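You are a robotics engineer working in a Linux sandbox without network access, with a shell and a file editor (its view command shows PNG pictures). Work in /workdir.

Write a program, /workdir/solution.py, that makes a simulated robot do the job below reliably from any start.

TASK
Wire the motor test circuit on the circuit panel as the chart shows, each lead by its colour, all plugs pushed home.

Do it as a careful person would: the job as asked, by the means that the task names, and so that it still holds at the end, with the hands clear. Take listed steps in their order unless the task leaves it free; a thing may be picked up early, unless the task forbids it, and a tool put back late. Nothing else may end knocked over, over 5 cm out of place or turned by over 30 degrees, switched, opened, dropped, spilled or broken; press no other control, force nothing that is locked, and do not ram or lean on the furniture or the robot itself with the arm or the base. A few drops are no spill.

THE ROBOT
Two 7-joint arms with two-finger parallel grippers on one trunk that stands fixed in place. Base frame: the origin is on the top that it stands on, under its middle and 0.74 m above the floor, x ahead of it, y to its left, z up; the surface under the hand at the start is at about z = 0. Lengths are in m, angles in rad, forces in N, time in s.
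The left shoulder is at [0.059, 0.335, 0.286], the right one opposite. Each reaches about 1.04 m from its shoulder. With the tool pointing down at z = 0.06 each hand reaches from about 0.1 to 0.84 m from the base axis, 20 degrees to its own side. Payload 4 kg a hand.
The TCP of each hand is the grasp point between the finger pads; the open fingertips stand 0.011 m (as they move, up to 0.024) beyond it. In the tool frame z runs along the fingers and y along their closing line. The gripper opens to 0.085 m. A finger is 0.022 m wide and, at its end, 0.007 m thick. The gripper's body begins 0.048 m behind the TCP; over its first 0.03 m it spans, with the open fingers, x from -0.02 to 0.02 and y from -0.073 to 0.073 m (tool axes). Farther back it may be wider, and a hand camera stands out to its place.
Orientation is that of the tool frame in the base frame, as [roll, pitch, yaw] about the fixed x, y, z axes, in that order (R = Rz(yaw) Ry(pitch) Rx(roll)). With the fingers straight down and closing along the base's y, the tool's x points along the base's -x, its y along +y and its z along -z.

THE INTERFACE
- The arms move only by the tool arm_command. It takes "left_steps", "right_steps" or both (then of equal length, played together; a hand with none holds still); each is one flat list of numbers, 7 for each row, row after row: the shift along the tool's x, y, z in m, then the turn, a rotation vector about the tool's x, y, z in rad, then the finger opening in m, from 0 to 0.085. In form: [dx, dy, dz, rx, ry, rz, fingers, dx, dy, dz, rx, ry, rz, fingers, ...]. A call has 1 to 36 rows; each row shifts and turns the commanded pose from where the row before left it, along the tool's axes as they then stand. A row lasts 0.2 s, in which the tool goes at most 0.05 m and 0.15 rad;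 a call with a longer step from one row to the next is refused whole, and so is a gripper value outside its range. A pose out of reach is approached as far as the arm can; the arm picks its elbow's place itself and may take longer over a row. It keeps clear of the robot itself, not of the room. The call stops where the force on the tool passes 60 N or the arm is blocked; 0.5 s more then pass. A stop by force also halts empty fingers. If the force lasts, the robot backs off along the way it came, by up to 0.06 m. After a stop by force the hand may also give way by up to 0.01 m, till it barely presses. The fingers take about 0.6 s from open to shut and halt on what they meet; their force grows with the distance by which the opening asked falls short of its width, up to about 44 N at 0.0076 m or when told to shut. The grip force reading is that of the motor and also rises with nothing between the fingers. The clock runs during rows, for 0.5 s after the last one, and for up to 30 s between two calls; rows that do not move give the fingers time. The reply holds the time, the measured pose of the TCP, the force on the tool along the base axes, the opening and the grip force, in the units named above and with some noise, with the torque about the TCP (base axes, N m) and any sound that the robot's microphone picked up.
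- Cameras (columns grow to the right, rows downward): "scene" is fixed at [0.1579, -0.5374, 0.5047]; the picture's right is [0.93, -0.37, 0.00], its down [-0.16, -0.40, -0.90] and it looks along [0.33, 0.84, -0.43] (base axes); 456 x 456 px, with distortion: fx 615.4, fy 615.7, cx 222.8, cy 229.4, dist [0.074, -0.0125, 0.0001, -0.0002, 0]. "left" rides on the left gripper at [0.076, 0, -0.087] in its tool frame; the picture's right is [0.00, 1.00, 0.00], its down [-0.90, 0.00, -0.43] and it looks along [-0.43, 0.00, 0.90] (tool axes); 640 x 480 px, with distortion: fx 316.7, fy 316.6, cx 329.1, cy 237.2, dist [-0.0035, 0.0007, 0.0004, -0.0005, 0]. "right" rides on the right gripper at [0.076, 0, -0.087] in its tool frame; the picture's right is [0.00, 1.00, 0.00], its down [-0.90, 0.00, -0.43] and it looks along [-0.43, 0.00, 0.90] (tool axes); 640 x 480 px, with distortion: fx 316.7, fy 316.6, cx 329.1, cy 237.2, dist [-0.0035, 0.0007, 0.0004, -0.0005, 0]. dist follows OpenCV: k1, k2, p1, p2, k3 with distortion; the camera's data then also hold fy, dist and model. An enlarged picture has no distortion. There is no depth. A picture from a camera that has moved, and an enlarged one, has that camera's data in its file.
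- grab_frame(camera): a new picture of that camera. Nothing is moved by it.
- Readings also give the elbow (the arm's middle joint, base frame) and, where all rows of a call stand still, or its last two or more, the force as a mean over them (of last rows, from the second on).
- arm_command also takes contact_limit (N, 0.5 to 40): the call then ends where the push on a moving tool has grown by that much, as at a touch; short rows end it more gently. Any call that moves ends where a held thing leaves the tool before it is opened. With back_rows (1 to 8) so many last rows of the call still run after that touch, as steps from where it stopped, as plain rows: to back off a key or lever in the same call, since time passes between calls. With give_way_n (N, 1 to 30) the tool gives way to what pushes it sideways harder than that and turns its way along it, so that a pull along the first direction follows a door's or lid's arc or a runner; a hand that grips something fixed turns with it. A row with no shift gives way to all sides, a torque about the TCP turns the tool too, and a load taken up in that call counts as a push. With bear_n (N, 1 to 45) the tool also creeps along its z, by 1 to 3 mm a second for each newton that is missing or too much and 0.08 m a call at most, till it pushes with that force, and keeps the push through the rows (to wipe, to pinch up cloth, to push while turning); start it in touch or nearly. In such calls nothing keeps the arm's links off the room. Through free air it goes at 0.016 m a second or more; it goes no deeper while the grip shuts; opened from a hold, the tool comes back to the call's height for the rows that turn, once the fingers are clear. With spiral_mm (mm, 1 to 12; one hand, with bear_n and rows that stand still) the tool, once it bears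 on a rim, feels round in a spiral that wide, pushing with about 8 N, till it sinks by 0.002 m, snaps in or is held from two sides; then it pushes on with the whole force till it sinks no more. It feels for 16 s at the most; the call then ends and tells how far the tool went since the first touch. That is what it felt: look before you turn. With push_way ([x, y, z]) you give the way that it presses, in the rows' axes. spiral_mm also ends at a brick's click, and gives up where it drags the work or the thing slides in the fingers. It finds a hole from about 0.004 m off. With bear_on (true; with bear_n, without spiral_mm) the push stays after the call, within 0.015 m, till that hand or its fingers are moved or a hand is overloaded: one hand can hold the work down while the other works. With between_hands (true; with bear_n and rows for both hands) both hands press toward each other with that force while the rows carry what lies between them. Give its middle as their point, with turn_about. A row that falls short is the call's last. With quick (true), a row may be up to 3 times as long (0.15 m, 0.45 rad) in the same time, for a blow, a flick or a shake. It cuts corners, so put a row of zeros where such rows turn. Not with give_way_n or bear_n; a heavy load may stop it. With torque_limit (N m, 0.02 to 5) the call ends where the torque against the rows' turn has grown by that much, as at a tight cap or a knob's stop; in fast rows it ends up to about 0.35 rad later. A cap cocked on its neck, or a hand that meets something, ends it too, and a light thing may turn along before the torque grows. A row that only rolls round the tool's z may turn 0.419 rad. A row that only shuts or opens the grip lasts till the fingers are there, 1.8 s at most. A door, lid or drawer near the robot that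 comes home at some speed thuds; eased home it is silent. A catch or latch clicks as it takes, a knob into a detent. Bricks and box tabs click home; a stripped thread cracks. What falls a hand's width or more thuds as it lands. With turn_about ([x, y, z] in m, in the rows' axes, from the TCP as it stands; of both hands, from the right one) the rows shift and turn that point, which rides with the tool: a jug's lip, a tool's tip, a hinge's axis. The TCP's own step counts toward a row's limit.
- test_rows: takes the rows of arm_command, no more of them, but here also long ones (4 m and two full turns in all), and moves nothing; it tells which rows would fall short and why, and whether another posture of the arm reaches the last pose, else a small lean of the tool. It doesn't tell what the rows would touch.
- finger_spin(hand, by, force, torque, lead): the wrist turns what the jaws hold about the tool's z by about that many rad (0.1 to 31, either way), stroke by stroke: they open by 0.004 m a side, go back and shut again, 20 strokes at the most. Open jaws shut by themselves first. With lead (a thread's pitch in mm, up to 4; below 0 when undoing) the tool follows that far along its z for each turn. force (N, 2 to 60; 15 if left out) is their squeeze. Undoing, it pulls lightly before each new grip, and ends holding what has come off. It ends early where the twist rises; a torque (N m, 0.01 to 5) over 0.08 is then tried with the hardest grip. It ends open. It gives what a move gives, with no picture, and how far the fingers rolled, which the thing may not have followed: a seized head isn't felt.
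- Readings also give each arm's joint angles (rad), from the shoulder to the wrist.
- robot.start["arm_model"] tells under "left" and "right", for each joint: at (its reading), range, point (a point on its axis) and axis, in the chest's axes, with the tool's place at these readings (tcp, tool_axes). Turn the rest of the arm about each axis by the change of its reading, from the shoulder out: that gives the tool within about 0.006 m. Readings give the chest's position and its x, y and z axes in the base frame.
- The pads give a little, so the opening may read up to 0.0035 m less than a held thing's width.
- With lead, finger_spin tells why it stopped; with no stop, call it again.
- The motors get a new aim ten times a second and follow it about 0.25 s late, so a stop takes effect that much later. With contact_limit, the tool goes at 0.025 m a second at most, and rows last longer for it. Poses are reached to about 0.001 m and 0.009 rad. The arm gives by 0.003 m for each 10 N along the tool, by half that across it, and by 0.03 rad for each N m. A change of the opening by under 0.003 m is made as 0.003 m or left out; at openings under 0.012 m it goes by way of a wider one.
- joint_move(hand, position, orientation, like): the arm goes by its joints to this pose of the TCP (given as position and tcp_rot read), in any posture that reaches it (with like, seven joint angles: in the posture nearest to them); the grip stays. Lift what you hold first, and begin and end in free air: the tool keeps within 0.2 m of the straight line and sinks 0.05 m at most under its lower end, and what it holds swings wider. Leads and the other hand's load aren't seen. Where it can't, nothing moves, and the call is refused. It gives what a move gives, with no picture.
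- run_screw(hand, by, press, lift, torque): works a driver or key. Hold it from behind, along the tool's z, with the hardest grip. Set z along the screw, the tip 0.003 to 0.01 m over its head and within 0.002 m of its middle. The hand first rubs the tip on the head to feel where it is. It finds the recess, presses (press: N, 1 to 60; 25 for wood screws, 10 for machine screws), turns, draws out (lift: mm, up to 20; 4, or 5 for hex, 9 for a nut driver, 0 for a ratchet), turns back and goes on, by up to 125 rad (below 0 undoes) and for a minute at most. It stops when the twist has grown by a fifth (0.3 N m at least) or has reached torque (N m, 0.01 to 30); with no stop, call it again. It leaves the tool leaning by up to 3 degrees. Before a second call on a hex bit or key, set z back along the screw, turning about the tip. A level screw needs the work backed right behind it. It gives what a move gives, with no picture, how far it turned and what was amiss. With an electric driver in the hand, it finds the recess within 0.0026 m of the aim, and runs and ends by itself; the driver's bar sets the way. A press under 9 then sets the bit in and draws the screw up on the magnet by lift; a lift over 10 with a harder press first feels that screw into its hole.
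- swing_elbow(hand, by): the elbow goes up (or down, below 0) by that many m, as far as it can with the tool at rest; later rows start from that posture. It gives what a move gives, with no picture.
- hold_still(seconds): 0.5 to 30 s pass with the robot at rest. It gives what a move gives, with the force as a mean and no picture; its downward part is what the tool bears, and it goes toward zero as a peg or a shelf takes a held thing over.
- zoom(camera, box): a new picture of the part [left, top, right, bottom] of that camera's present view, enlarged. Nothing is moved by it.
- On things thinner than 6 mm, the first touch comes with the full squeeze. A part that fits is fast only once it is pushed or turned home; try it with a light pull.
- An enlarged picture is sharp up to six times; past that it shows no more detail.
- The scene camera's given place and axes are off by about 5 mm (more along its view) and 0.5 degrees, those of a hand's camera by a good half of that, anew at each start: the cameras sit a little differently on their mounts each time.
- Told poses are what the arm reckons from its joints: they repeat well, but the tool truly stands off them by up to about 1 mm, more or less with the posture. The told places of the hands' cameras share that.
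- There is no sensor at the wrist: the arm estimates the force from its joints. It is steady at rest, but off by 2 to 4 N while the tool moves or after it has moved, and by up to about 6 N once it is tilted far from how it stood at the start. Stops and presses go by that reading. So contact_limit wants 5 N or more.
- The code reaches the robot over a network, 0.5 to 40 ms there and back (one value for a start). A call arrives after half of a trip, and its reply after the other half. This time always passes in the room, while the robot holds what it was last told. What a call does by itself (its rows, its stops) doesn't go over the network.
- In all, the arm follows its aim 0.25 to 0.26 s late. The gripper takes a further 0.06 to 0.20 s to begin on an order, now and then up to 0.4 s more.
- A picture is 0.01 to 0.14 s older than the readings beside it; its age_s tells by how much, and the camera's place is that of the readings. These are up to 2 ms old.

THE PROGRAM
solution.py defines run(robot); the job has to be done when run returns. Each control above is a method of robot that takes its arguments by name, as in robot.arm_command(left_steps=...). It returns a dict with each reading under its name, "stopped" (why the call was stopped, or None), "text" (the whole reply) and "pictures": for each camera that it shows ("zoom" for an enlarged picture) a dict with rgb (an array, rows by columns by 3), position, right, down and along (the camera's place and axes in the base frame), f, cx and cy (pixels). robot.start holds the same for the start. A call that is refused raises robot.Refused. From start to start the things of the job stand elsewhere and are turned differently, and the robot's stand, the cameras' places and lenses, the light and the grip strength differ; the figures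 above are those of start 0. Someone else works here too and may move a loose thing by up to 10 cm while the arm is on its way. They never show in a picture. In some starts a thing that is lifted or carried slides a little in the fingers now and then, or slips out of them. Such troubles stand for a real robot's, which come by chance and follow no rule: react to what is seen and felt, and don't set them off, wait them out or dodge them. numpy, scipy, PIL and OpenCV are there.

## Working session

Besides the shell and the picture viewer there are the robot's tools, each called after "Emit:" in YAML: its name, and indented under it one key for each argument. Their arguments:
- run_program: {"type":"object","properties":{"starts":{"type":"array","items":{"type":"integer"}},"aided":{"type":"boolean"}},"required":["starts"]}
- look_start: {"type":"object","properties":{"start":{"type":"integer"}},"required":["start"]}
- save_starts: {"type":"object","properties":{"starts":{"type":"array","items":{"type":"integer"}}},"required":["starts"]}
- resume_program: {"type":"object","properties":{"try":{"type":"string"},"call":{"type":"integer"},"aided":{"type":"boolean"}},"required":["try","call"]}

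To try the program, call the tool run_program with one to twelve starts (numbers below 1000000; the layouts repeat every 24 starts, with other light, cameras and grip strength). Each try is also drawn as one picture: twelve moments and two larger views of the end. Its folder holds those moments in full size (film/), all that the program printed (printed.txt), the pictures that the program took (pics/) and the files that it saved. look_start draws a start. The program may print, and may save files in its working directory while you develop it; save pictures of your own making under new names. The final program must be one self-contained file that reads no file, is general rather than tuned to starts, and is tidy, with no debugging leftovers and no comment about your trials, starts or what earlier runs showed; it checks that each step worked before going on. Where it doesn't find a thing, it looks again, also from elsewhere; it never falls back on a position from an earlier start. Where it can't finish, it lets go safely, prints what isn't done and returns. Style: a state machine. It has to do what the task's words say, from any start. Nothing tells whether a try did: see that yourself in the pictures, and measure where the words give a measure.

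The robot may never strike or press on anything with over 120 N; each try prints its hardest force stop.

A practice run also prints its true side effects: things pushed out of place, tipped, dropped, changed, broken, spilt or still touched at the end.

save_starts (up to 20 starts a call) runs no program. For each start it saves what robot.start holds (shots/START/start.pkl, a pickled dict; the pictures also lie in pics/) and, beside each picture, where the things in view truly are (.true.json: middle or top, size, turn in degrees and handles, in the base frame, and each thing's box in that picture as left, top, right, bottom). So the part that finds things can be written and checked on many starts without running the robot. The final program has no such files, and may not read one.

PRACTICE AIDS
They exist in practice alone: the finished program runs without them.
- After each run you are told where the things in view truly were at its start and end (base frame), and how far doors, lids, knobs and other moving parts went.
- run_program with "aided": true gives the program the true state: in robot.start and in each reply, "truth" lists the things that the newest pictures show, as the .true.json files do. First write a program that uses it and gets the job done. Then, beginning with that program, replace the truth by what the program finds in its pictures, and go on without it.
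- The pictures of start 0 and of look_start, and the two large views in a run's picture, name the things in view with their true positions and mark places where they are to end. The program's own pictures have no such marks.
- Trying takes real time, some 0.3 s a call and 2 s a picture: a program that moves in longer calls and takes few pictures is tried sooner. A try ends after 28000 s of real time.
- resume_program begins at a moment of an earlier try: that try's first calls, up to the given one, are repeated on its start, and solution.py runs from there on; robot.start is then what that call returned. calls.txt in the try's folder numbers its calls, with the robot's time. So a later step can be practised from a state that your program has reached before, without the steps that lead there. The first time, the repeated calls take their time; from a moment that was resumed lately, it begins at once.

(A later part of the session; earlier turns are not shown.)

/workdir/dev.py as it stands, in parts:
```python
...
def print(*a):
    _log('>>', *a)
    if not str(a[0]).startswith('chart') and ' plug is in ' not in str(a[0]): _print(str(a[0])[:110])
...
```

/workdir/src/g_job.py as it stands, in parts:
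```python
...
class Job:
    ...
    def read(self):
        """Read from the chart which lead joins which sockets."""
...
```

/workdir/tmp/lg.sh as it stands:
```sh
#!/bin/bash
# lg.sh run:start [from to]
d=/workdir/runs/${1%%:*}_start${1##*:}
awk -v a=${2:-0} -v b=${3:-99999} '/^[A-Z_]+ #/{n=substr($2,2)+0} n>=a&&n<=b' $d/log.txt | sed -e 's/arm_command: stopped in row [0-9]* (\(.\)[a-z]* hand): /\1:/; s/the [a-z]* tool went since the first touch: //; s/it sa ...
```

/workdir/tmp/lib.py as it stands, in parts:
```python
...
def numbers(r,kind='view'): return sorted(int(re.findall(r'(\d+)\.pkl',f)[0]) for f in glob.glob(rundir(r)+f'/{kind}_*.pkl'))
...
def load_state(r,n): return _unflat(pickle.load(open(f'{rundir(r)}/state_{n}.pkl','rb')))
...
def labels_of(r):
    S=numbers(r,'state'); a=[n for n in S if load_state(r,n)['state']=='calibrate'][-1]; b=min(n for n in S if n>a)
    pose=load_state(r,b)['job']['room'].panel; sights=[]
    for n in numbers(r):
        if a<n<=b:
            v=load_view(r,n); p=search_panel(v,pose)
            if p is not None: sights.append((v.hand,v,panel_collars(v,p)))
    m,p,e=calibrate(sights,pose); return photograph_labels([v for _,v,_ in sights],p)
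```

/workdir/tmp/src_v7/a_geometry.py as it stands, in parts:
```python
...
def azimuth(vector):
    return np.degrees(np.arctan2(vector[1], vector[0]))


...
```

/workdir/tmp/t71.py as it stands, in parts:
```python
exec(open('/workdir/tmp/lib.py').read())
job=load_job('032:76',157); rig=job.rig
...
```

Emit:
run_program:
  starts: [120,121,122,123,127,129,132,134,135,136,138,139]
  aided: true

```text
start 120: the program ran to its end; ended at 603 s after 346 calls; force stops 0; side effects: none; picture: runs/034_start120/film.png
truly, at the start (base frame, m): red patch lead middle [0.373, 0.61, 0.002]; red plug middle [0.269, 0.573, 0.006], turned -62.0 degrees; red plug middle [0.285, 0.543, 0.006], turned -62.0 degrees; yellow patch lead middle [0.402, 0.413, 0.002]; yellow plug middle [0.31, 0.442, 0.006], turned -122.0 degrees; yellow plug middle [0.291, 0.414, 0.006], turned -122.0 degrees; blue patch lead middle [0.555, 0.382, 0.002]; blue plug middle [0.446, 0.398, 0.006], turned -90.0 degrees; blue plug middle [0.446, 0.364, 0.006], turned -90.0 degrees; green patch lead middle [0.561, 0.294, 0.002]; green plug middle [0.458, 0.329, 0.006], turned -103.0 degrees; green plug middle [0.45, 0.296, 0.006], turned -103.0 degrees; circuit panel middle [0.293, 0.138, 0.028], turned -86.0 degrees; wiring chart middle [0.597, 0.049, 0.133], turned -92.0 degrees
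truly, at the end (base frame, m): red patch lead middle [0.331, 0.16, 0.071]; red plug middle [0.325, 0.124, 0.05], turned -51.0 degrees; red plug middle [0.317, 0.243, 0.05], turned -133.0 degrees; yellow patch lead middle [0.271, 0.199, 0.072]; yellow plug middle [0.231, 0.151, 0.05], turned 141.0 degrees; yellow plug middle [0.323, 0.157, 0.05], turned -64.0 degrees; blue patch lead middle [0.248, 0.133, 0.068]; blue plug middle [0.237, 0.065, 0.05], turned -169.0 degrees; blue plug middle [0.233, 0.117, 0.05], turned 146.0 degrees; green patch lead middle [0.309, 0.106, 0.107]; green plug middle [0.239, 0.031, 0.05], turned -120.0 degrees; green plug middle [0.319, 0.209, 0.05], turned -134.0 degrees; circuit panel middle [0.293, 0.138, 0.028], turned -86.0 degrees; wiring chart middle [0.597, 0.049, 0.133], turned -92.0 degrees
done: all plugs are home
t=602 calls=346

start 121: the program ran to its end; ended at 677 s after 365 calls; force stops 0; side effects: none; picture: runs/034_start121/film.png
truly, at the start (base frame, m): red patch lead middle [0.351, 0.553, 0.002]; red plug middle [0.243, 0.531, 0.006], turned -70.0 degrees; red plug middle [0.254, 0.499, 0.006], turned -70.0 degrees; yellow patch lead middle [0.379, 0.636, 0.002]; yellow plug middle [0.27, 0.618, 0.006], turned -72.0 degrees; yellow plug middle [0.28, 0.586, 0.006], turned -72.0 degrees; blue patch lead middle [0.555, 0.51, 0.002]; blue plug middle [0.445, 0.505, 0.006], turned -79.0 degrees; blue plug middle [0.452, 0.472, 0.006], turned -79.0 degrees; green patch lead middle [0.34, 0.399, 0.002]; green plug middle [0.23, 0.388, 0.006], turned -76.0 degrees; wiring chart middle [0.555, 0.129, 0.133], turned -88.0 degrees; circuit panel middle [0.258, 0.176, 0.028], turned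 -87.0 degrees
truly, at the end (base frame, m): red patch lead middle [0.296, 0.214, 0.06]; red plug middle [0.294, 0.163, 0.05], turned -83.0 degrees; red plug middle [0.292, 0.283, 0.05], turned -72.0 degrees; yellow patch lead middle [0.263, 0.243, 0.067]; yellow plug middle [0.202, 0.195, 0.05], turned 111.0 degrees; yellow plug middle [0.294, 0.197, 0.05], turned -42.0 degrees; blue patch lead middle [0.143, 0.146, 0.096]; blue plug middle [0.203, 0.109, 0.05], turned -37.0 degrees; blue plug middle [0.202, 0.161, 0.05], turned 50.0 degrees; green patch lead middle [0.274, 0.149, 0.087]; green plug middle [0.204, 0.076, 0.05], turned 146.0 degrees; green plug middle [0.293, 0.249, 0.05], turned -69.0 degrees; circuit panel middle [0.263, 0.18, 0.028], turned -89.0 degrees; wiring chart middle [0.555, 0.129, 0.133], turned -88.0 degrees
done: all plugs are home
t=677 calls=365

start 122: the program ran to its end; ended at 667 s after 367 calls; force stops 0; side effects: none; picture: runs/034_start122/film.png
truly, at the start (base frame, m): red patch lead middle [0.414, 0.503, 0.002]; red plug middle [0.312, 0.507, 0.006], turned -78.0 degrees; red plug middle [0.302, 0.472, 0.006], turned -78.0 degrees; yellow patch lead middle [0.509, 0.5, 0.004]; yellow plug middle [0.408, 0.535, 0.006], turned -99.0 degrees; yellow plug middle [0.397, 0.508, 0.006], turned -99.0 degrees; blue patch lead middle [0.401, 0.423, 0.002]; blue plug middle [0.291, 0.425, 0.006], turned -84.0 degrees; blue plug middle [0.294, 0.392, 0.006], turned -84.0 degrees; green patch lead middle [0.527, 0.351, 0.002]; green plug middle [0.426, 0.396, 0.006], turned -105.0 degrees; green plug middle [0.417, 0.363, 0.006], turned -105.0 degrees; wiring chart middle [0.598, 0.074, 0.133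], turned -93.0 degrees; circuit panel middle [0.318, 0.178, 0.028], turned -90.0 degrees
truly, at the end (base frame, m): red patch lead middle [0.338, 0.21, 0.068]; red plug middle [0.349, 0.161, 0.05], turned -41.0 degrees; red plug middle [0.348, 0.281, 0.05], turned -78.0 degrees; yellow patch lead middle [0.336, 0.237, 0.078]; yellow plug middle [0.257, 0.195, 0.05], turned 148.0 degrees; yellow plug middle [0.349, 0.195, 0.05], turned -108.0 degrees; blue patch lead middle [0.197, 0.142, 0.089]; blue plug middle [0.257, 0.109, 0.05], turned -44.0 degrees; blue plug middle [0.257, 0.161, 0.05], turned -30.0 degrees; green patch lead middle [0.306, 0.181, 0.089]; green plug middle [0.257, 0.075, 0.05], turned 156.0 degrees; green plug middle [0.348, 0.247, 0.05], turned -77.0 degrees; circuit panel middle [0.318, 0.178, 0.028], turned -90.0 degrees; wiring chart middle [0.598, 0.074, 0.133], turned -93.0 degrees
survey: the walls, the panel and the chart were not all found
done: all plugs are home
t=666 calls=367

start 123: the program ran to its end; ended at 630 s after 378 calls; force stops 0; side effects: none; picture: runs/034_start123/film.png
truly, at the start (base frame, m): red patch lead middle [0.449, 0.609, 0.002]; red plug middle [0.342, 0.639, 0.006], turned -97.0 degrees; red plug middle [0.338, 0.606, 0.006], turned -97.0 degrees; yellow patch lead middle [0.377, 0.489, 0.002]; yellow plug middle [0.276, 0.534, 0.006], turned -105.0 degrees; yellow plug middle [0.268, 0.502, 0.006], turned -105.0 degrees; blue patch lead middle [0.409, 0.405, 0.002]; blue plug middle [0.307, 0.441, 0.006], turned -107.0 degrees; blue plug middle [0.297, 0.408, 0.006], turned -107.0 degrees; green patch lead middle [0.546, 0.402, 0.002]; green plug middle [0.443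, 0.361, 0.006], turned -60.0 degrees; green plug middle [0.46, 0.332, 0.006], turned -60.0 degrees; circuit panel middle [0.327, 0.144, 0.028], turned -100.0 degrees; wiring chart middle [0.608, 0.099, 0.133], turned -92.0 degrees
truly, at the end (base frame, m): red patch lead middle [0.415, 0.175, 0.106]; red plug middle [0.355, 0.122, 0.05], turned 89.0 degrees; red plug middle [0.375, 0.241, 0.05], turned -93.0 degrees; yellow patch lead middle [0.338, 0.201, 0.068]; yellow plug middle [0.27, 0.172, 0.05], turned 59.0 degrees; yellow plug middle [0.361, 0.156, 0.05], turned -63.0 degrees; blue patch lead middle [0.246, 0.129, 0.063]; blue plug middle [0.255, 0.087, 0.05], turned 56.0 degrees; blue plug middle [0.264, 0.138, 0.05], turned 26.0 degrees; green patch lead middle [0.331, 0.138, 0.078]; green plug middle [0.25, 0.053, 0.05], turned -159.0 degrees; green plug middle [0.369, 0.207, 0.05], turned -90.0 degrees; circuit panel middle [0.327, 0.144, 0.028], turned -100.0 degrees; wiring chart middle [0.608, 0.099, 0.133], turned -92.0 degrees; teal t-shirt middle [0.332, -0.457, 0.044], its own corners (two of the hem, then the upper outer ends) [[0.324, -0.363, 0.004], [0.352, -0.468, 0.002], [0.204, -0.376, 0.012], [0.392, -0.388, 0.001]], the middle of its top edge [0.3, -0.568, 0.004], 12% lying open
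done: all plugs are home
t=630 calls=378

start 127: the program ran to its end; ended at 660 s after 373 calls; force stops 0; side effects: none; picture: runs/034_start127/film.png
truly, at the start (base frame, m): red patch lead middle [0.362, 0.492, 0.005]; red plug middle [0.252, 0.489, 0.006], turned -79.0 degrees; red plug middle [0.259, 0.456, 0.006], turned -79.0 degrees; yellow patch lead middle [0.5, 0.539, 0.002]; yellow plug middle [0.391, 0.523, 0.006], turned -72.0 degrees; yellow plug middle [0.401, 0.49, 0.006], turned -72.0 degrees; blue patch lead middle [0.609, 0.419, 0.002]; blue plug middle [0.501, 0.442, 0.006], turned -93.0 degrees; blue plug middle [0.499, 0.408, 0.006], turned -93.0 degrees; green patch lead middle [0.36, 0.382, 0.002]; green plug middle [0.249, 0.389, 0.006], turned -85.0 degrees; green plug middle [0.252, 0.355, 0.006], turned -85.0 degrees; wiring chart middle [0.59, 0.02, 0.133], turned -83.0 degrees; circuit panel middle [0.311, 0.161, 0.028], turned -78.0 degrees
truly, at the end (base frame, m): red patch lead middle [0.336, 0.193, 0.061]; red plug middle [0.345, 0.151, 0.053], turned -72.0 degrees; red plug middle [0.32, 0.268, 0.05], turned -65.0 degrees; yellow patch lead middle [0.298, 0.213, 0.072]; yellow plug middle [0.248, 0.165, 0.05], turned 36.0 degrees; yellow plug middle [0.338, 0.184, 0.05], turned 26.0 degrees; blue patch lead middle [0.281, 0.104, 0.068]; blue plug middle [0.255, 0.132, 0.05], turned 56.0 degrees; blue plug middle [0.266, 0.081, 0.05], turned -75.0 degrees; green patch lead middle [0.297, 0.133, 0.077]; green plug middle [0.273, 0.048, 0.05], turned -104.0 degrees; green plug middle [0.327, 0.235, 0.05], turned -64.0 degrees; circuit panel middle [0.311, 0.161, 0.028], turned -78.0 degrees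; wiring chart middle [0.59, 0.02, 0.133], turned -83.0 degrees
done: all plugs are home
t=660 calls=373

start 129: the program ran to its end; ended at 649 s after 384 calls; force stops 0; side effects: none; picture: runs/034_start129/film.png
truly, at the start (base frame, m): red patch lead middle [0.387, 0.564, 0.007]; red plug middle [0.304, 0.635, 0.006], turned -121.0 degrees; red plug middle [0.286, 0.606, 0.006], turned -121.0 degrees; yellow patch lead middle [0.517, 0.645, 0.002]; yellow plug middle [0.408, 0.625, 0.006], turned -71.0 degrees; yellow plug middle [0.419, 0.593, 0.006], turned -71.0 degrees; blue patch lead middle [0.551, 0.529, 0.002]; blue plug middle [0.441, 0.545, 0.006], turned -90.0 degrees; blue plug middle [0.442, 0.511, 0.006], turned -90.0 degrees; green patch lead middle [0.388, 0.445, 0.002]; green plug middle [0.288, 0.492, 0.006], turned -106.0 degrees; green plug middle [0.278, 0.459, 0.006], turned -106.0 degrees; wiring chart middle [0.595, 0.142, 0.133], turned -86.0 degrees; circuit panel middle [0.287, 0.231, 0.028], turned -79.0 degrees
truly, at the end (base frame, m): red patch lead middle [0.256, 0.268, 0.078]; red plug middle [0.297, 0.338, 0.05], turned -50.0 degrees; red plug middle [0.321, 0.22, 0.05], turned 138.0 degrees; yellow patch lead middle [0.277, 0.303, 0.085]; yellow plug middle [0.224, 0.235, 0.05], turned -84.0 degrees; yellow plug middle [0.314, 0.253, 0.05], turned -35.0 degrees; blue patch lead middle [0.231, 0.221, 0.068]; blue plug middle [0.241, 0.151, 0.05], turned -65.0 degrees; blue plug middle [0.23, 0.202, 0.05], turned 57.0 degrees; green patch lead middle [0.281, 0.183, 0.079]; green plug middle [0.248, 0.118, 0.05], turned 10.0 degrees; green plug middle [0.304, 0.304, 0.05], turned -56.0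 degrees; circuit panel middle [0.287, 0.231, 0.028], turned -79.0 degrees; wiring chart middle [0.595, 0.142, 0.133], turned -86.0 degrees
insert: the red plug did not go into BATTERY +
done: all plugs are home
t=649 calls=384

start 132: the program ran to its end; ended at 750 s after 416 calls; force stops 0; side effects: none; picture: runs/034_start132/film.png
truly, at the start (base frame, m): red patch lead middle [0.402, 0.628, 0.002]; red plug middle [0.299, 0.589, 0.006], turned -60.0 degrees; red plug middle [0.315, 0.559, 0.006], turned -60.0 degrees; yellow patch lead middle [0.374, 0.531, 0.002]; yellow plug middle [0.265, 0.513, 0.006], turned -72.0 degrees; yellow plug middle [0.275, 0.481, 0.006], turned -72.0 degrees; blue patch lead middle [0.391, 0.34, 0.002]; blue plug middle [0.29, 0.384, 0.006], turned -105.0 degrees; blue plug middle [0.281, 0.351, 0.006], turned -105.0 degrees; green patch lead middle [0.599, 0.312, 0.002]; green plug middle [0.49, 0.334, 0.006], turned -93.0 degrees; green plug middle [0.489, 0.3, 0.006], turned -93.0 degrees; circuit panel middle [0.292, 0.161, 0.028], turned -71.0 degrees; wiring chart middle [0.598, 0.003, 0.133], turned -91.0 degrees
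truly, at the end (base frame, m): red patch lead middle [0.31, 0.19, 0.072]; red plug middle [0.327, 0.155, 0.05], turned -89.0 degrees; red plug middle [0.288, 0.268, 0.05], turned -118.0 degrees; yellow patch lead middle [0.254, 0.228, 0.08]; yellow plug middle [0.229, 0.157, 0.05], turned 80.0 degrees; yellow plug middle [0.316, 0.187, 0.05], turned -15.0 degrees; blue patch lead middle [0.215, 0.067, 0.054]; blue plug middle [0.257, 0.075, 0.05], turned 106.0 degrees; blue plug middle [0.24, 0.124, 0.05], turned 61.0 degrees; green patch lead middle [0.268, 0.143, 0.08]; green plug middle [0.299, 0.236, 0.05], turned -114.0 degrees; green plug middle [0.269, 0.043, 0.05], turned -15.0 degrees; circuit panel middle [0.292, 0.161, 0.028], turned -71.0 degrees; wiring chart middle [0.598, 0.003, 0.133], turned -91.0 degrees
insert: the green plug did not go into BATTERY -
done: all plugs are home
t=750 calls=416

start 134: the program ran to its end; ended at 1673 s after 508 calls; force stops 0; side effects: none; picture: runs/034_start134/film.png
truly, at the start (base frame, m): red patch lead middle [0.37, 0.43, 0.002]; red plug middle [0.265, 0.464, 0.006], turned -99.0 degrees; red plug middle [0.259, 0.43, 0.006], turned -99.0 degrees; yellow patch lead middle [0.468, 0.485, 0.002]; yellow plug middle [0.367, 0.528, 0.006], turned -104.0 degrees; yellow plug middle [0.358, 0.495, 0.006], turned -104.0 degrees; blue patch lead middle [0.581, 0.365, 0.002]; blue plug middle [0.498, 0.438, 0.006], turned -122.0 degrees; blue plug middle [0.48, 0.409, 0.006], turned -122.0 degrees; green patch lead middle [0.45, 0.39, 0.006]; green plug middle [0.341, 0.4, 0.006], turned -86.0 degrees; green plug middle [0.343, 0.366, 0.006], turned -86.0 degrees; circuit panel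 middle [0.32, 0.164, 0.028], turned -108.0 degrees; wiring chart middle [0.603, 0.069, 0.133], turned -90.0 degrees
truly, at the end (base frame, m): red patch lead middle [0.413, 0.334, 0.015]; red plug middle [0.405, 0.379, 0.009], turned 20.0 degrees; red plug middle [0.384, 0.387, 0.005], turned 46.0 degrees; yellow patch lead middle [0.394, 0.371, 0.02]; yellow plug middle [0.362, 0.481, 0.006], turned 14.0 degrees; yellow plug middle [0.436, 0.457, 0.006], turned -175.0 degrees; blue patch lead middle [0.395, 0.364, 0.019]; blue plug middle [0.361, 0.43, 0.007], turned 5.0 degrees; blue plug middle [0.323, 0.45, 0.01], turned -35.0 degrees; green patch lead middle [0.394, 0.388, 0.003]; green plug middle [0.417, 0.47, 0.006], turned -151.0 degrees; green plug middle [0.351, 0.511, 0.006], turned -175.0 degrees; circuit panel middle [0.32, 0.164, 0.028], turned -108.0 degrees; wiring chart middle [0.603, 0.069, 0.133], turned -90.0 degrees
survey: the walls, the panel and the chart were not all found
hand_over: the hands cannot meet
hand_over: the hands cannot meet
hand_over: the hands cannot meet
hand_over: the hands cannot meet
hand_over: the hands cannot meet
hand_over: the hands cannot meet
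hand_over: the left hand did not arrive (stopped in row 1 (left hand): the held thing left the tool; the comma
approach: the blue plug is not where it was seen
hand_over: the hands cannot meet
hand_over: the hands cannot meet
hand_over: the hands cannot meet
approach: the red plug is not where it was seen
not done: red plug in BATTERY +, red plug in SWITCH 2, yellow plug in SWITCH 1, yellow plug in METER +, green 
t=1673 calls=508

start 135: the program ran to its end; ended at 985 s after 530 calls; force stops 0; side effects: none; picture: runs/034_start135/film.png
truly, at the start (base frame, m): red patch lead middle [0.393, 0.597, 0.002]; red plug middle [0.285, 0.575, 0.006], turned -70.0 degrees; red plug middle [0.296, 0.543, 0.006], turned -70.0 degrees; yellow patch lead middle [0.362, 0.322, 0.002]; yellow plug middle [0.271, 0.385, 0.006], turned -116.0 degrees; yellow plug middle [0.256, 0.354, 0.006], turned -116.0 degrees; blue patch lead middle [0.579, 0.451, 0.002]; blue plug middle [0.469, 0.461, 0.006], turned -87.0 degrees; blue plug middle [0.471, 0.427, 0.006], turned -87.0 degrees; green patch lead middle [0.573, 0.359, 0.002]; green plug middle [0.462, 0.364, 0.006], turned -84.0 degrees; green plug middle [0.466, 0.33, 0.006], turned -84.0 degrees; wiring chart middle [0.591, 0.087, 0.133], turned -86.0 degrees; circuit panel middle [0.304, 0.165, 0.028], turned -96.0 degrees
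truly, at the end (base frame, m): red patch lead middle [0.323, 0.208, 0.071]; red plug middle [0.313, 0.168, 0.05], turned -50.0 degrees; red plug middle [0.302, 0.287, 0.05], turned -69.0 degrees; yellow patch lead middle [0.288, 0.185, 0.087]; yellow plug middle [0.219, 0.193, 0.05], turned 113.0 degrees; yellow plug middle [0.31, 0.201, 0.05], turned -102.0 degrees; blue patch lead middle [0.169, 0.149, 0.086]; blue plug middle [0.227, 0.107, 0.05], turned -80.0 degrees; blue plug middle [0.222, 0.159, 0.05], turned 53.0 degrees; green patch lead middle [0.26, 0.193, 0.095]; green plug middle [0.23, 0.073, 0.05], turned -41.0 degrees; green plug middle [0.305, 0.253, 0.05], turned -72.0 degrees; circuit panel middle [0.281, 0.182, 0.028], turned -85.0 degrees; wiring chart middle [0.591, 0.087, 0.133], turned -86.0 degrees
hand_over: the hands cannot meet
hand_over: the hands cannot meet
hand_over: the hands cannot meet
hand_over: the hands cannot meet
hand_over: the hands cannot meet
shove: two plugs lie together, with no room to part them
done: all plugs are home
t=985 calls=530

start 136: the program ran to its end; ended at 668 s after 370 calls; force stops 0; side effects: none; picture: runs/034_start136/film.png
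truly, at the start (base frame, m): red patch lead middle [0.385, 0.592, 0.002]; red plug middle [0.291, 0.649, 0.006], turned -112.0 degrees; red plug middle [0.278, 0.617, 0.006], turned -112.0 degrees; yellow patch lead middle [0.334, 0.529, 0.002]; yellow plug middle [0.223, 0.521, 0.006], turned -77.0 degrees; yellow plug middle [0.231, 0.488, 0.006], turned -77.0 degrees; blue patch lead middle [0.334, 0.43, 0.002]; blue plug middle [0.227, 0.407, 0.006], turned -68.0 degrees; blue plug middle [0.239, 0.375, 0.006], turned -70.0 degrees; green patch lead middle [0.402, 0.41, 0.004]; green plug middle [0.297, 0.459, 0.006], turned -110.0 degrees; green plug middle [0.294, 0.414, 0.006], turned -106.0 degrees; wiring chart middle [0.545, 0.125, 0.133], turned -94.0 degrees; circuit panel middle [0.253, 0.178, 0.028], turned -76.0 degrees
truly, at the end (base frame, m): red patch lead middle [0.289, 0.211, 0.087]; red plug middle [0.287, 0.169, 0.05], turned -46.0 degrees; red plug middle [0.258, 0.285, 0.05], turned -32.0 degrees; yellow patch lead middle [0.255, 0.233, 0.095]; yellow plug middle [0.189, 0.18, 0.05], turned -92.0 degrees; yellow plug middle [0.279, 0.202, 0.05], turned -43.0 degrees; blue patch lead middle [0.256, 0.146, 0.073]; blue plug middle [0.21, 0.096, 0.05], turned 145.0 degrees; blue plug middle [0.197, 0.147, 0.05], turned -51.0 degrees; green patch lead middle [0.26, 0.139, 0.07]; green plug middle [0.218, 0.063, 0.05], turned 58.0 degrees; green plug middle [0.266, 0.253, 0.05], turned -16.0 degrees; circuit panel middle [0.253, 0.178, 0.028], turned -76.0 degrees; wiring chart middle [0.545, 0.125, 0.133], turned -94.0 degrees
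done: all plugs are home
t=668 calls=370

start 138: the program ran to its end; ended at 662 s after 377 calls; force stops 0; side effects: none; picture: runs/034_start138/film.png
truly, at the start (base frame, m): red patch lead middle [0.367, 0.497, 0.002]; red plug middle [0.294, 0.58, 0.006], turned -130.0 degrees; red plug middle [0.272, 0.553, 0.006], turned -130.0 degrees; yellow patch lead middle [0.459, 0.496, 0.002]; yellow plug middle [0.376, 0.568, 0.006], turned -122.0 degrees; yellow plug middle [0.358, 0.54, 0.006], turned -122.0 degrees; blue patch lead middle [0.351, 0.416, 0.003]; blue plug middle [0.257, 0.471, 0.006], turned -111.0 degrees; blue plug middle [0.245, 0.439, 0.006], turned -111.0 degrees; green patch lead middle [0.453, 0.378, 0.002]; green plug middle [0.345, 0.403, 0.006], turned -95.0 degrees; green plug middle [0.342, 0.369, 0.006], turned -95.0 degrees; circuit panel middle [0.283, 0.167, 0.028], turned -106.0 degrees; wiring chart middle [0.604, 0.086, 0.133], turned -91.0 degrees
truly, at the end (base frame, m): red patch lead middle [0.379, 0.184, 0.083]; red plug middle [0.308, 0.142, 0.05], turned -178.0 degrees; red plug middle [0.342, 0.257, 0.05], turned -94.0 degrees; yellow patch lead middle [0.3, 0.243, 0.068]; yellow plug middle [0.229, 0.201, 0.05], turned -71.0 degrees; yellow plug middle [0.317, 0.175, 0.05], turned -51.0 degrees; blue patch lead middle [0.167, 0.164, 0.099]; blue plug middle [0.205, 0.119, 0.05], turned -67.0 degrees; blue plug middle [0.219, 0.168, 0.05], turned 40.0 degrees; green patch lead middle [0.289, 0.132, 0.103]; green plug middle [0.195, 0.086, 0.05], turned -70.0 degrees; green plug middle [0.332, 0.225, 0.05], turned -156.0 degrees; circuit panel middle [0.283, 0.167, 0.028], turned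 -106.0 degrees; teal t-shirt middle [0.332, -0.457, 0.044], its own corners (two of the hem, then the upper outer ends) [[0.324, -0.363, 0.004], [0.352, -0.468, 0.002], [0.204, -0.376, 0.012], [0.392, -0.388, 0.001]], the middle of its top edge [0.3, -0.568, 0.004], 12% lying open; wiring chart middle [0.604, 0.086, 0.133], turned -91.0 degrees
hand_over: the hands cannot meet
done: all plugs are home
t=662 calls=377

start 139: the program ran to its end; ended at 703 s after 387 calls; force stops 0; side effects: none; picture: runs/034_start139/film.png
truly, at the start (base frame, m): red patch lead middle [0.441, 0.608, 0.002]; red plug middle [0.331, 0.612, 0.006], turned -84.0 degrees; red plug middle [0.335, 0.579, 0.006], turned -84.0 degrees; yellow patch lead middle [0.367, 0.501, 0.003]; yellow plug middle [0.261, 0.536, 0.005], turned -103.0 degrees; yellow plug middle [0.264, 0.523, 0.005], turned -108.0 degrees; blue patch lead middle [0.327, 0.453, 0.005]; blue plug middle [0.243, 0.402, 0.006], turned 111.0 degrees; blue plug middle [0.245, 0.373, 0.005], turned 138.0 degrees; green patch lead middle [0.469, 0.341, 0.002]; green plug middle [0.369, 0.387, 0.006], turned -108.0 degrees; green plug middle [0.358, 0.355, 0.006], turned -108.0 degrees; circuit panel middle [0.326, 0.169, 0.028], turned -103.0 degrees; wiring chart middle [0.599, 0.098, 0.133], turned -89.0 degrees
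truly, at the end (base frame, m): red patch lead middle [0.416, 0.194, 0.101]; red plug middle [0.353, 0.145, 0.05], turned 84.0 degrees; red plug middle [0.379, 0.262, 0.05], turned -83.0 degrees; yellow patch lead middle [0.319, 0.189, 0.07]; yellow plug middle [0.36, 0.178, 0.05], turned 147.0 degrees; yellow plug middle [0.27, 0.199, 0.05], turned -164.0 degrees; blue patch lead middle [0.277, 0.162, 0.071]; blue plug middle [0.251, 0.115, 0.05], turned 98.0 degrees; blue plug middle [0.263, 0.166, 0.05], turned -36.0 degrees; green patch lead middle [0.33, 0.137, 0.115]; green plug middle [0.244, 0.082, 0.05], turned -72.0 degrees; green plug middle [0.372, 0.229, 0.05], turned -149.0 degrees; circuit panel middle [0.326, 0.169, 0.028], turned -103.0 degrees; wiring chart middle [0.599, 0.098, 0.133], turned -89.0 degrees
shove: the fingers did not shut on the blue plug alone
done: all plugs are home
t=703 calls=387
```

```bash
cd /workdir && export OMP_NUM_THREADS=1 OPENBLAS_NUM_THREADS=1; cat > tmp/t72.py <<'E'
exec(open('/workdir/tmp/lib.py').read())
import sys
for d in sorted(glob.glob('runs/03[124]_*')):
    r=os.path.basename(d).replace('_start',':')
    S=numbers(r,'state'); s=load_state(r,S[-1]); room=s['job']['room']
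    n=[k for k in S if load_state(r,k)['state']=='calibrate'][0]
    print(r,int(r.split(':')[1])%24,n,{k:(round(azimuth(v[0]),1),round(float(v[1]),3)) for k,v in room.walls.items()},room.chart[:2,3])
E
python tmp/t72.py; W=600 tmp/lg.sh 034:134 0 140; W=900 tmp/lg.sh 034:127 | grep "INSERT\|INSPECT\|PRESS"
```

```text
031:30 6 12 {'left': (np.float64(91.5), 0.732), 'back': (np.float64(1.5), 0.679)} [0.452 0.105]
031:32 8 16 {'left': (np.float64(90.5), 0.69), 'back': (np.float64(0.5), 0.703)} [0.515 0.051]
031:45 21 4 {'left': (np.float64(90.0), 0.744), 'back': (np.float64(0.0), 0.667)} [0.447 0.144]
031:52 4 4 {'left': (np.float64(89.5), 0.447), 'back': (np.float64(-0.5), 0.652)} [ 0.449 -0.22 ]
031:58 10 4 {'left': (np.float64(89.5), 0.448), 'back': (np.float64(-0.5), 0.658)} [ 0.454 -0.174]
031:59 11 4 {'left': (np.float64(90.0), 0.442), 'back': (np.float64(0.0), 0.658)} [ 0.448 -0.204]
031:61 13 4 {'left': (np.float64(90.5), 0.739), 'back': (np.float64(0.5), 0.667)} [0.457 0.113]
031:71 23 4 {'left': (np.float64(90.5), 0.438), 'back': (np.float64(0.5), 0.628)} [ 0.456 -0.18 ]
032:34 10 6 {'left': (np.float64(90.0), 0.444), 'back': (np.float64(0.0), 0.655)} [ 0.456 -0.174]
032:41 17 4 {'left': (np.float64(90.0), 0.737), 'back': (np.float64(0.0), 0.652)} [0.468 0.093]
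032:46 22 4 {'left': (np.float64(89.5), 0.792), 'back': (np.float64(-0.5), 0.709)} [0.516 0.117]
032:53 5 4 {'left': (np.float64(90.0), 0.44), 'back': (np.float64(0.0), 0.661)} [ 0.447 -0.264]
032:69 21 4 {'left': (np.float64(90.5), 0.738), 'back': (np.float64(0.5), 0.664)} [0.447 0.144]
032:76 4 4 {'left': (np.float64(90.0), 0.445), 'back': (np.float64(0.0), 0.667)} [ 0.446 -0.22 ]
032:82 10 4 {'left': (np.float64(90.0), 0.448), 'back': (np.float64(0.0), 0.67)} [ 0.456 -0.177]
032:95 23 4 {'left': (np.float64(90.0), 0.446), 'back': (np.float64(0.0), 0.664)} [ 0.452 -0.183]
034:120 0 12 {'left': (np.float64(89.5), 0.695), 'back': (np.float64(-0.5), 0.709)} [0.502 0.054]
034:121 1 4 {'left': (np.float64(89.5), 0.75), 'back': (np.float64(-0.5), 0.655)} [0.462 0.126]
034:122 2 30 {'left': (np.float64(89.5), 0.696), 'back': (np.float64(-0.5), 0.709)} [0.505 0.079]
034:123 3 6 {'left': (np.float64(90.5), 0.683), 'back': (np.float64(0.5), 0.712)} [0.515 0.099]
034:127 7 4 {'left': (np.float64(91.0), 0.681), 'back': (np.float64(1.0), 0.718)} [0.497 0.007]
034:129 9 4 {'left': (np.float64(89.5), 0.795), 'back': (np.float64(-0.5), 0.712)} [0.503 0.134]
034:132 12 19 {'left': (np.float64(89.0), 0.701), 'back': (np.float64(-1.0), 0.709)} [0.504 0.003]
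034:134 14 30 {'left': (np.float64(90.0), 0.695), 'back': (np.float64(0.0), 0.709)} [0.509 0.069]
034:135 15 20 {'left': (np.float64(90.0), 0.691), 'back': (np.float64(0.0), 0.709)} [0.497 0.083]
034:136 16 4 {'left': (np.float64(90.0), 0.741), 'back': (np.float64(0.0), 0.661)} [0.451 0.132]
034:138 18 8 {'left': (np.float64(89.5), 0.69), 'back': (np.float64(-0.5), 0.715)} [0.506 0.087]
034:139 19 12 {'left': (np.float64(90.5), 0.693), 'back': (np.float64(0.5), 0.721)} [0.505 0.096]

SURVEY#0 | cpu 15 |>> survey: the walls, the panel and the chart were not all found
SURVEY#20 | cpu 6
CALIBRATE#30 | cal rms 0.026 [10, 11, 11, 11, 10, 10]
READ#44
WATCH#50 | red BATTERY + [0.249 0.431 0.006] az 171 el 0 m 0.56 ('left', -1, 10, 8, 0, 0.007) True | cpu 7
APPROACH#55 | [0.251 0.432 0.006] az 171 el 0 m 0.56 err [ 1.2 0.7 -0.5]
HAND_OVER#61 |>> hand_over: the hands cannot meet
LAY_DOWN#63
WATCH#68 | red BATTERY + [0.27 0.488 0.006] az 168 el 0 m 0.59 ('left', 1, 0, 0, 0, 0.022) False | cpu 88
APPROACH#73 | [0.271 0.488 0.006] az 168 el 0 m 0.56 err [ 1.1 0.7 -0.5]
LAY_DOWN#79
WATCH#84 | red BATTERY + [0.421 0.343 0.005] az 139 el -12 m 0.58 ('left', 1, 0, 0, 0, 0.022) False | cpu 78
APPROACH#89 | [0.42 0.342 0.005] az 139 el -12 m 0.53 err [ 1.5 -0.2 0.1]
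LAY_DOWN#95
WATCH#100 | yellow SWITCH 1 [0.35 0.5 0.006] az 163 el 0 m 0.51 ('left', 1, 0, 0, 0, 0.022) False | cpu 69
APPROACH#105 | [0.349 0.499 0.006] az 163 el 0 m 0.50 err [ 0.5 0.8 -0.5]
LAY_DOWN#111
WATCH#116 | green BATTERY - [0.336 0.366 0.006] az -175 el 0 m 0.54 ('left', -1, 10, -8, 0, 0.007) True | cpu 41
APPROACH#121 | [0.335 0.365 0.006] az -177 el 0 m 0.49 err [ 0.4 -0.3 -0.5]
HAND_OVER#127 |>> hand_over: the hands cannot meet
LAY_DOWN#130
WATCH#135 | blue METER - [0.474 0.415 0.006] az 148 el 0 m 0.44 ('left', 1, 20, 0, 10, 0.007) True | cpu 45

INSERT#45 | held a18 d4 m 0.59 err [0.1 0.8 0.8] | p12.4 | snap | home True n2 [0.7 0.4 0.3]
INSERT#82 | wind 28 | held a16 d1 m 0.48 err [-0.3 -0.2 0.4] | p12.3 | snap | home True n3 [-0.3 -0.1 1. ]
INSERT#120 | held a23 d3 m 0.54 err [-0.5 0.1 1.2] | p12.7 | snap | home True n2 [0.1 0.4 1.1]
INSERT#156 | wind 81 | held a21 d1 m 0.54 err [-0.2 -0.2 1.6] | p12.8 | snap | home True n2 [-0.4 0.1 1.4]
INSERT#192 | held a19 d2 m 0.47 err [-0.6 0.3 -0.3] | p12.8 | snap | home True n2 [ 0. -0.8 0.5]
INSERT#232 | wind 86 | held a14 d1 m 0.54 err [ 0.3 -0.2 1.4] | p16.2 | p16.4 | p12.9 | snap | home True n2 [-0.2 -0.3 1. ]
INSERT#277 | held a6 d2 m 0.63 err [-0.1 0.4 1.7] | p12.8 | snap | home True n2 [ 0.7 -0. 0.9]
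INSERT#331 | wind 86 | held not seen | wind 86 | held not seen | wind 86 | held a26 d6 m 0.42 err [-1.3 0.1 1.6] | wind 99 | held a29 d3 m 0.51 err [-1.7 -0.9 0.7] | p12.7 | snap | home True n3 [-1.8 -0.4 0. ]
INSPECT#360 | stands red -1.5 | stands red 3.0 | stands blue 1.5 | stands blue 2.0 | stands yellow 1.5 | stands yellow 2.5 | stands green 1.0 | stands green 1.0
```

```bash
cd /workdir && cat src/c_vision.py
```

```text
# ---------------------------------------------------------------- pictures

# Hue, half the range of hue, and saturation of each lead.
COLOURS = {"red": (2, 19, 0.62), "yellow": (46, 19, 0.68), "green": (122, 32, 0.5), "blue": (222, 17, 0.6)}


class Camera:
    """A camera at one place, and the boxes that hide things from it."""

    def __init__(self, pose, screens, focus=317.0, middle=(329, 237), size=(640, 480)):
        self.pose, self.screens = pose, screens
        self.focus, self.middle, self.size = focus, np.array(middle), np.array(size)

    @property
    def eye(self):
        return self.pose[:3, 3]

    def project(self, points):
        seen = (points - self.eye) @ self.pose[:3, :3]
        return self.middle + self.focus * seen[..., :2] / np.maximum(seen[..., 2:], MM)

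    def at_height(self, pixels, height):
        flat = (pixels - self.middle) / self.focus
        ray = np.concatenate([flat, np.ones_like(flat[..., :1])], -1) @ self.pose[:3, :3].T
        return self.eye + ray * (height - self.eye[2]) / np.minimum(ray[..., 2:], -0.01)

    def pixel_size(self, point):
        return np.maximum((point - self.eye) @ self.pose[:3, 2], 0.02) / self.focus

    def shows(self, points):
        """Which of the points are in the picture and not hidden."""
        pixels = self.project(points)
        seen = ((pixels > 1) & (pixels < self.size - 2)).all(-1)
        for pose, boxes in self.screens:
            eye = place(inverse(pose), self.eye)
            rays = place(inverse(pose), points) - eye + 1e-9
            for low, high in boxes - eye:
                if (low > 0).any() or (high < 0).any():
                    a, b = low / rays, high / rays
                    enter, leave = np.minimum(a, b).max(-1), np.maximum(a, b).min(-1)
                    seen &= (enter > leave) | (enter > 1) | (leave < 0)
        return seen


class View(Camera):
    """A picture from the camera that sits at mount on a tool."""

    def __init__(self, picture, tool, mount, screens):
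        self.rgb, self.tool = picture["rgb"].astype(np.float32), tool
        super().__init__(tool @ mount, screens, picture["f"], (picture["cx"], picture["cy"]),
                         self.rgb.shape[1::-1])
        self.whiteness = self.rgb.min(-1)
        self.tints = {}

    def sample(self, image, points):
        """The image's values at rows and columns of points; zero outside the picture."""
        return cv2.remap(image, self.project(points).astype(np.float32), None, cv2.INTER_LINEAR)

    def in_sight(self, depth=0.2):
        """For each pixel, whether it sees as far as this depth, or down to the table."""
        pixels = np.stack(np.meshgrid(*(np.arange(2, n, 5.0) for n in self.size)), -1)
        flat = (pixels - self.middle) / self.focus
        rays = np.concatenate([flat, np.ones_like(flat[..., :1])], -1) @ self.pose[:3, :3].T
        points = self.eye + rays * np.minimum(depth, self.eye[2] / np.maximum(-rays[..., 2:], 0.01))
        return cv2.resize(self.shows(points).astype(np.float32), tuple(self.size))

    def tint(self, colour, blur=1.0, close=False):
        """For each pixel, from 0 to 1, how much it has of a lead's colour.

        In a close view the gloss on a plug shows, so that a paler colour counts in full.
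        """
        blur = round(max(blur, 0.4), 1)
        if (colour, close) not in self.tints:
            hue, width, full = COLOURS[colour]
            smooth = cv2.GaussianBlur(self.rgb, (0, 0), 1.3 if close else 0.7)
            h, s, v = cv2.split(cv2.cvtColor(smooth, cv2.COLOR_RGB2HSV))
            gate = np.exp(-np.square(np.square(((h - hue + 180) % 360 - 180) / width)))
            full *= 0.58 if close else 1
            self.tints[colour, close] = np.clip((s * v / (v + 5) - 0.12) / (full - 0.12), 0, 1) * gate
        if (colour, close, blur) not in self.tints:
            self.tints[colour, close, blur] = cv2.GaussianBlur(self.tints[colour, close], (0, 0), blur)
        return self.tints[colour, close, blur]

    def foreign(self, colour):
        """For each pixel, how much it has of the colours of the other leads."""
        if colour not in self.tints:
            self.tints[colour] = np.max([self.tint(other) for other in COLOURS if other != colour], axis=0)
        return self.tints[colour]


def grid(xs, ys):
    x, y = np.meshgrid(xs, ys)
    return np.stack([x, y, np.zeros_like(x)], -1)


def peak(image, allowed=True):
    """The place of the highest allowed value inside an image's border, to a part of a pixel."""
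    inside = np.where(allowed, image[1:-1, 1:-1], -np.inf)
    row, column = np.add(np.unravel_index(inside.argmax(), inside.shape), 1)
    parts = [np.clip((c - a) / (4 * b - 2 * a - 2 * c + 1e-6), -1, 1)
             for a, b, c in (image[row, column - 1:column + 2], image[row - 1:row + 2, column])]
    return np.array([column + parts[0], row + parts[1], 0])


# ---------------------------------------------------------------- walls, panel and chart

def find_wall(views, facings, offsets, span, least):
    """The straight foot of a wall as (normal, offset), or None.

    It lies across one of the azimuths facings, within offsets, and the least length of it has
    to be seen within span.
    """
    distances = np.arange(*offsets, 0.003)
    points = grid(distances, np.arange(*span, 0.006))
    bare = [cv2.erode(view.in_sight(1.0), np.ones((9, 9))) - 2 * sum(view.tint(colour, 2) for colour in COLOURS)
            for view in views]
    best = 0.035, None
    for facing in facings:
        line = place(on_table(0, 0, np.radians(facing)), points)
        shade = np.log(np.vstack([view.sample(view.rgb, line) for view in views]) + 5)
        seen = np.vstack([view.sample(mask, line) for view, mask in zip(views, bare)]) > 0.6
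        step, seen = shade[:, 4:] - shade[:, :-4], seen[:, 4:] & seen[:, :-4]
        usable = seen.sum(0) * 0.006 > least
        if usable.any():
            step = np.nanmedian(np.where(seen[..., None], step, np.nan)[:, usable], axis=0)
            strength = np.abs(step.mean(1)) + 4 * step.std(1)
            if strength.max() > best[0]:
                best = strength.max(), (heading(facing), distances[1:-3][usable][strength.argmax()])
    return best[1]


class Pattern:
    """The light and dark places of a flat face that is fixed to a thing on the table."""

    STEP = 0.003

    def __init__(self, face, low, high, marks):
        self.face = face
        self.points = grid(*(np.arange(a, b, self.STEP) for a, b in zip(low, high)))
        fine = grid(*(np.arange(3 * n) * MM + a - MM for a, n in zip(low, self.points.shape[1::-1])))
        shade = np.full(fine.shape[:2], 0.62, np.float32)
        for x, y, half_x, half_y, value in marks:
            shade[(np.abs(fine[..., 0] - x) < half_x) & (np.abs(fine[..., 1] - y) < half_y)] = value
        shade = cv2.resize(shade, self.points.shape[1::-1], interpolation=cv2.INTER_AREA)
        self.detail = self.detail_of(shade, np.ones_like(shade))

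    @staticmethod
    def detail_of(shade, seen):
        sharp, soft = (cv2.GaussianBlur(shade * seen, (0, 0), blur)
                       / (cv2.GaussianBlur(seen, (0, 0), blur) + 1e-6) for blur in (0.9, 6))
        return (sharp / (soft + 1e-6) - 1) * seen

    def search(self, view, poses, reach):
        """The best match and its pose, sliding within the face by up to reach from each pose."""
        low, high = self.points[0, 0, :2] - reach, self.points[-1, -1, :2] + reach
        points = grid(*(np.arange(a, b + MM, self.STEP) for a, b in zip(low, high)))
        blur = 0.4 * self.STEP / view.pixel_size(poses[len(poses) // 2][:3, 3])
        image = np.dstack([cv2.GaussianBlur(view.whiteness, (0, 0), max(blur, 0.5)), view.in_sight()])
        best = -1, None
        for pose in poses:
            shade, seen = cv2.split(view.sample(image, place(pose @ self.face, points)))
            detail = self.detail_of(shade, (seen > 0.99).astype(np.float32))
            detail += 0.01 * np.resize(np.float32([1, -1, 0]), detail.shape)
            match = cv2.matchTemplate(detail, self.detail, cv2.TM_CCOEFF_NORMED)
            row, column = np.unravel_index(match.argmax(), match.shape)
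            if match.max() > best[0]:
                slide = self.face[:3, :3] @ (points[row, column] - self.points[0, 0])
                best = match.max(), pose @ motion(slide * (1, 1, 0))
        return best


def drawing_marks(middle, scale):
    """The sockets and the names under them, as they stand on the panel and on the chart."""
    marks = [(x, y, 0.0066, 0.0066, 0.6 if "SWITCH" in name else 0.3) for name, (x, y, _) in SOCKETS.items()]
    marks += [(x, (0.012, -0.080)[index // 3], 0.0045 * len(part), 0.005, 0.65)
              for index, (part, (x, *_)) in enumerate(zip(PARTS, PART_PLACES))]
    return [(middle[0] + scale * x, middle[1] + scale * y, scale * a, scale * b, value)
            for x, y, a, b, value in marks]


PANEL_PATTERN = Pattern(PANEL_FACE, -PANEL_HALF - 0.008, PANEL_HALF + 0.008, [
    (0, 0, *PANEL_HALF, 0.4), (0, 0, *PANEL_HALF - 0.003, 1), *drawing_marks((0, 0), 1),
    *((*part, 0.3) for part in PART_PLACES), (*PART_PLACES[4] - (0, 0, 0.003, 0.003), 1.3)])
CHART_PATTERN = Pattern(CHART_FACE, (-0.21, 0.01), (0.21, 0.255), [
    (0, 0.15, 0.22, 0.15, 1), *drawing_marks(DRAWING_MIDDLE, DRAWING_SCALE),
    *((0.101, y, 0.0064, 0.0224, 0.25) for y in 0.058 + 0.0573 * np.arange(4)),
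    *((0.155, y, 0.04, 0.006, 0.65) for y in 0.046 + 0.028 * np.arange(8))])


def find_discs(view, face, middles, radius, reach=0.005):
    """Where the discs that should be near these middles on a face are in the picture; NaN if unsure."""
    step = 0.25 * MM
    count = int((radius + reach) / step) + 9
    patch = grid(*[np.arange(-count, count + 1) * step] * 2)
    out = (np.linalg.norm(patch, axis=-1) - radius) / (0.55 * MM)
    kernel = out * np.exp(-out ** 2 / 2)
    kernel = np.where(kernel > 0, kernel / kernel[kernel > 0].sum(), -kernel / kernel[kernel < 0].sum())
    ring = np.array([heading(a) for a in range(0, 360, 10)]) * [[[radius - MM]], [[radius + MM]]]
    found = np.full((len(middles), 2), np.nan)
    for index, middle in enumerate(middles):
        if not view.shows(place(face, middle + ring[1])).all():
            continue
        shade = view.sample(view.whiteness, place(face, middle + patch))
        fit = cv2.filter2D(shade, -1, kernel)
        spot = middle + patch[0, 0] + step * peak(fit, np.linalg.norm(patch, axis=-1)[1:-1, 1:-1] < reach)
        inner, outer = view.sample(view.whiteness, place(face, spot + ring))
        if (outer - inner).min() > 0.05 * np.median(outer) and outer.min() > 0.7 * np.median(outer):
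            found[index] = view.project(place(face, spot))
    return found


def fit_pose(view, pose, points, pixels, least=3):
    """The pose on the table that brings a thing's points to these pixels; None if they disagree."""
    good = ~np.isnan(pixels[:, 0])
    if good.sum() < least:
        return None
    size = view.pixel_size(pose[:3, 3]) / MM

    def misses(change):
        seen = view.project(place(pose @ on_table(*change), points[good]))
        return np.append(size * (seen - pixels[good]), 30 * change[2])

    fit = least_squares(misses, np.zeros(3), loss="soft_l1", f_scale=0.5, x_scale=0.01)
    return pose @ on_table(*fit.x) if np.median(np.abs(fit.fun)) < 0.9 else None


SOCKET_POINTS = np.array(list(SOCKETS.values()))
DOT_POINTS = DRAWING_MIDDLE + DRAWING_SCALE * SOCKET_POINTS * (1, 1, 0)


def turned(pose, degrees):
    return [pose @ on_table(0, 0, np.radians(each)) for each in degrees]


def search_panel(view, near=None):
    """The panel's rough pose from anywhere on the table or from near a pose, or None."""
    if near is None:
        _, near = PANEL_PATTERN.search(view, turned(on_table(0.3, 0.05, -np.pi / 2), range(-60, 61, 5)),
                                       (0.4, 0.33))
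    match, pose = PANEL_PATTERN.search(view, turned(near, np.arange(-3, 3.1, 1)), 0.021)
    return pose if match > 0.4 else None


def panel_collars(view, pose):
    return find_discs(view, pose, SOCKET_POINTS, COLLAR)


LABEL_POINTS = np.array([(x + shift, y, FACE) for x in PART_PLACES[:3, 0] for y in (0.012, -0.080)
                         for shift in (-0.014, 0, 0.014)])
LABEL_STEP = 0.5 * MM


def label_points(pose, middle, margin=0):
    """A grid over a piece of a name on the panel, wider by a margin of so many steps."""
    return place(pose, middle + LABEL_STEP * grid(*(np.arange(-n - margin, n + margin + 1) for n in (18, 12))))


def photograph_labels(views, pose):
    """Pieces of the names on the panel, each from the view that shows it best."""
    patches = []
    for middle in LABEL_POINTS:
        points = label_points(pose, middle)
        view = min(views, key=lambda each: each.pixel_size(place(pose, middle)).item() - each.shows(points).mean())
        patches.append(view.sample(view.whiteness, points))
    return patches


def find_labels(view, pose, patches, reach=24):
    """Where those pieces are in the picture, within so many steps of their places; NaN if unsure."""
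    found = np.full((len(LABEL_POINTS), 2), np.nan)
    for index, (middle, patch) in enumerate(zip(LABEL_POINTS, patches)):
        if not view.shows(place(pose, middle)[None])[0]:
            continue
        blur = 0.5 * view.pixel_size(place(pose, middle)).item() / LABEL_STEP
        match = cv2.matchTemplate(view.sample(view.whiteness, label_points(pose, middle, reach)),
                                  cv2.GaussianBlur(patch, (0, 0), blur), cv2.TM_CCOEFF_NORMED)
        if match[1:-1, 1:-1].max() > 0.8:
            spot = middle + LABEL_STEP * (peak(match) - (reach, reach, 0))
            found[index] = view.project(place(pose, spot))
    return found


def locate_panel(view, last, labels):
    """The panel's exact pose from its sockets and their names, or None.

    It is looked for where it was last, then round about there, then anywhere.
    """
    for search in (lambda: last, lambda: PANEL_PATTERN.search(view, turned(last, range(-24, 25, 3)), 0.075)[1],
                   lambda: search_panel(view)):
        if (pose := search()) is None:
            break
        rough = fit_pose(view, pose, LABEL_POINTS, find_labels(view, pose, labels))
        pose = pose if rough is None else rough
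        pixels = np.vstack([panel_collars(view, pose), find_labels(view, pose, labels, 4)])
        if (pose := fit_pose(view, pose, np.vstack([SOCKET_POINTS, LABEL_POINTS]), pixels)) is not None:
            return pose
    return None


def search_chart(view):
    """The chart's rough pose, or None."""
    poses = [on_table(0, 0, np.radians(yaw)) @ motion((0, offset, 0))
             for yaw in range(-110, -69, 5) for offset in np.arange(0.34, 0.66, 0.012)]
    _, near = CHART_PATTERN.search(view, poses, (0.45, 0.003))
    poses = [pose @ motion((0, offset, 0)) for pose in turned(near, np.arange(-4, 4.1, 1))
             for offset in np.arange(-0.012, 0.0121, 0.003)]
    match, pose = CHART_PATTERN.search(view, poses, (0.021, 0.003))
    return pose if match > 0.35 else None


def read_chart(view, chart):
    """For each lead's colour the names of its two sockets, or None.

    A socket in use is drawn as a dot of the lead's colour with a light ring round it.
    """
    face = chart @ CHART_FACE
    circle = np.array([heading(a) for a in range(0, 360, 15)])
    spots = grid(*[np.arange(-0.005, 0.0051, 0.0005)] * 2).reshape(-1, 1, 3)
    tints = {colour: view.tint(colour) for colour in COLOURS}
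    wiring = {colour: [] for colour in COLOURS}
    for name, dot in zip(SOCKETS, DOT_POINTS):
        if not view.shows(place(face, dot + 0.007 * circle)).all():
            return None
        core, ring, rim, card = (view.sample(view.whiteness, place(face, dot + spots + radius * circle))
                                 for radius in (0.003, 0.0054, 0.0071, 0.0095))
        best = (card - rim - core).mean(1).argmax()
        if np.median(ring[best] - core[best]) > 0.2 * np.median(card[best]):
            inside = place(face, dot + spots[best] + 0.002 * circle)[None]
            amounts = {colour: view.sample(tint, inside).mean() for colour, tint in tints.items()}
            colour = max(amounts, key=amounts.get)
            if amounts[colour] < 0.4:
                return None
            wiring[colour].append(name)
    return wiring if all(len(ends) == 2 for ends in wiring.values()) else None


def calibrate(sightings, panel):
    """The hands' camera mounts and the panel's pose from (hand, view, collar pixels) sightings.

    Each view may stand a little off its told place. The last result is the typical miss.
    """
    spreads = np.r_[np.tile(np.repeat([0.004, 0.008], 3), 2), np.ones(3), np.full(3 * len(sightings), 0.7 * MM)]

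    def unpack(x):
        mounts = {hand: CAMERA @ motion(*x[6 * i:6 * i + 6].reshape(2, 3)) for i, hand in enumerate(OTHER)}
        return mounts, panel @ on_table(*x[12:15])

    def misses(x):
        mounts, pose = unpack(x)
        out = [x / spreads]
        for (hand, view, pixels), offset in zip(sightings, x[15:].reshape(-1, 3)):
            view.pose, good = shifted(view.tool, offset) @ mounts[hand], ~np.isnan(pixels[:, 0])
            points = place(pose, SOCKET_POINTS[good])
            out.append(((view.project(points) - pixels[good]) * view.pixel_size(points)[:, None]).ravel() / 1e-4)
        return np.concatenate(out)

    fit = least_squares(misses, np.zeros(len(spreads)), loss="soft_l1", f_scale=2, x_scale=0.003)
    return (*unpack(fit.x), 1e-4 * np.median(np.abs(fit.fun[len(spreads):])))
```

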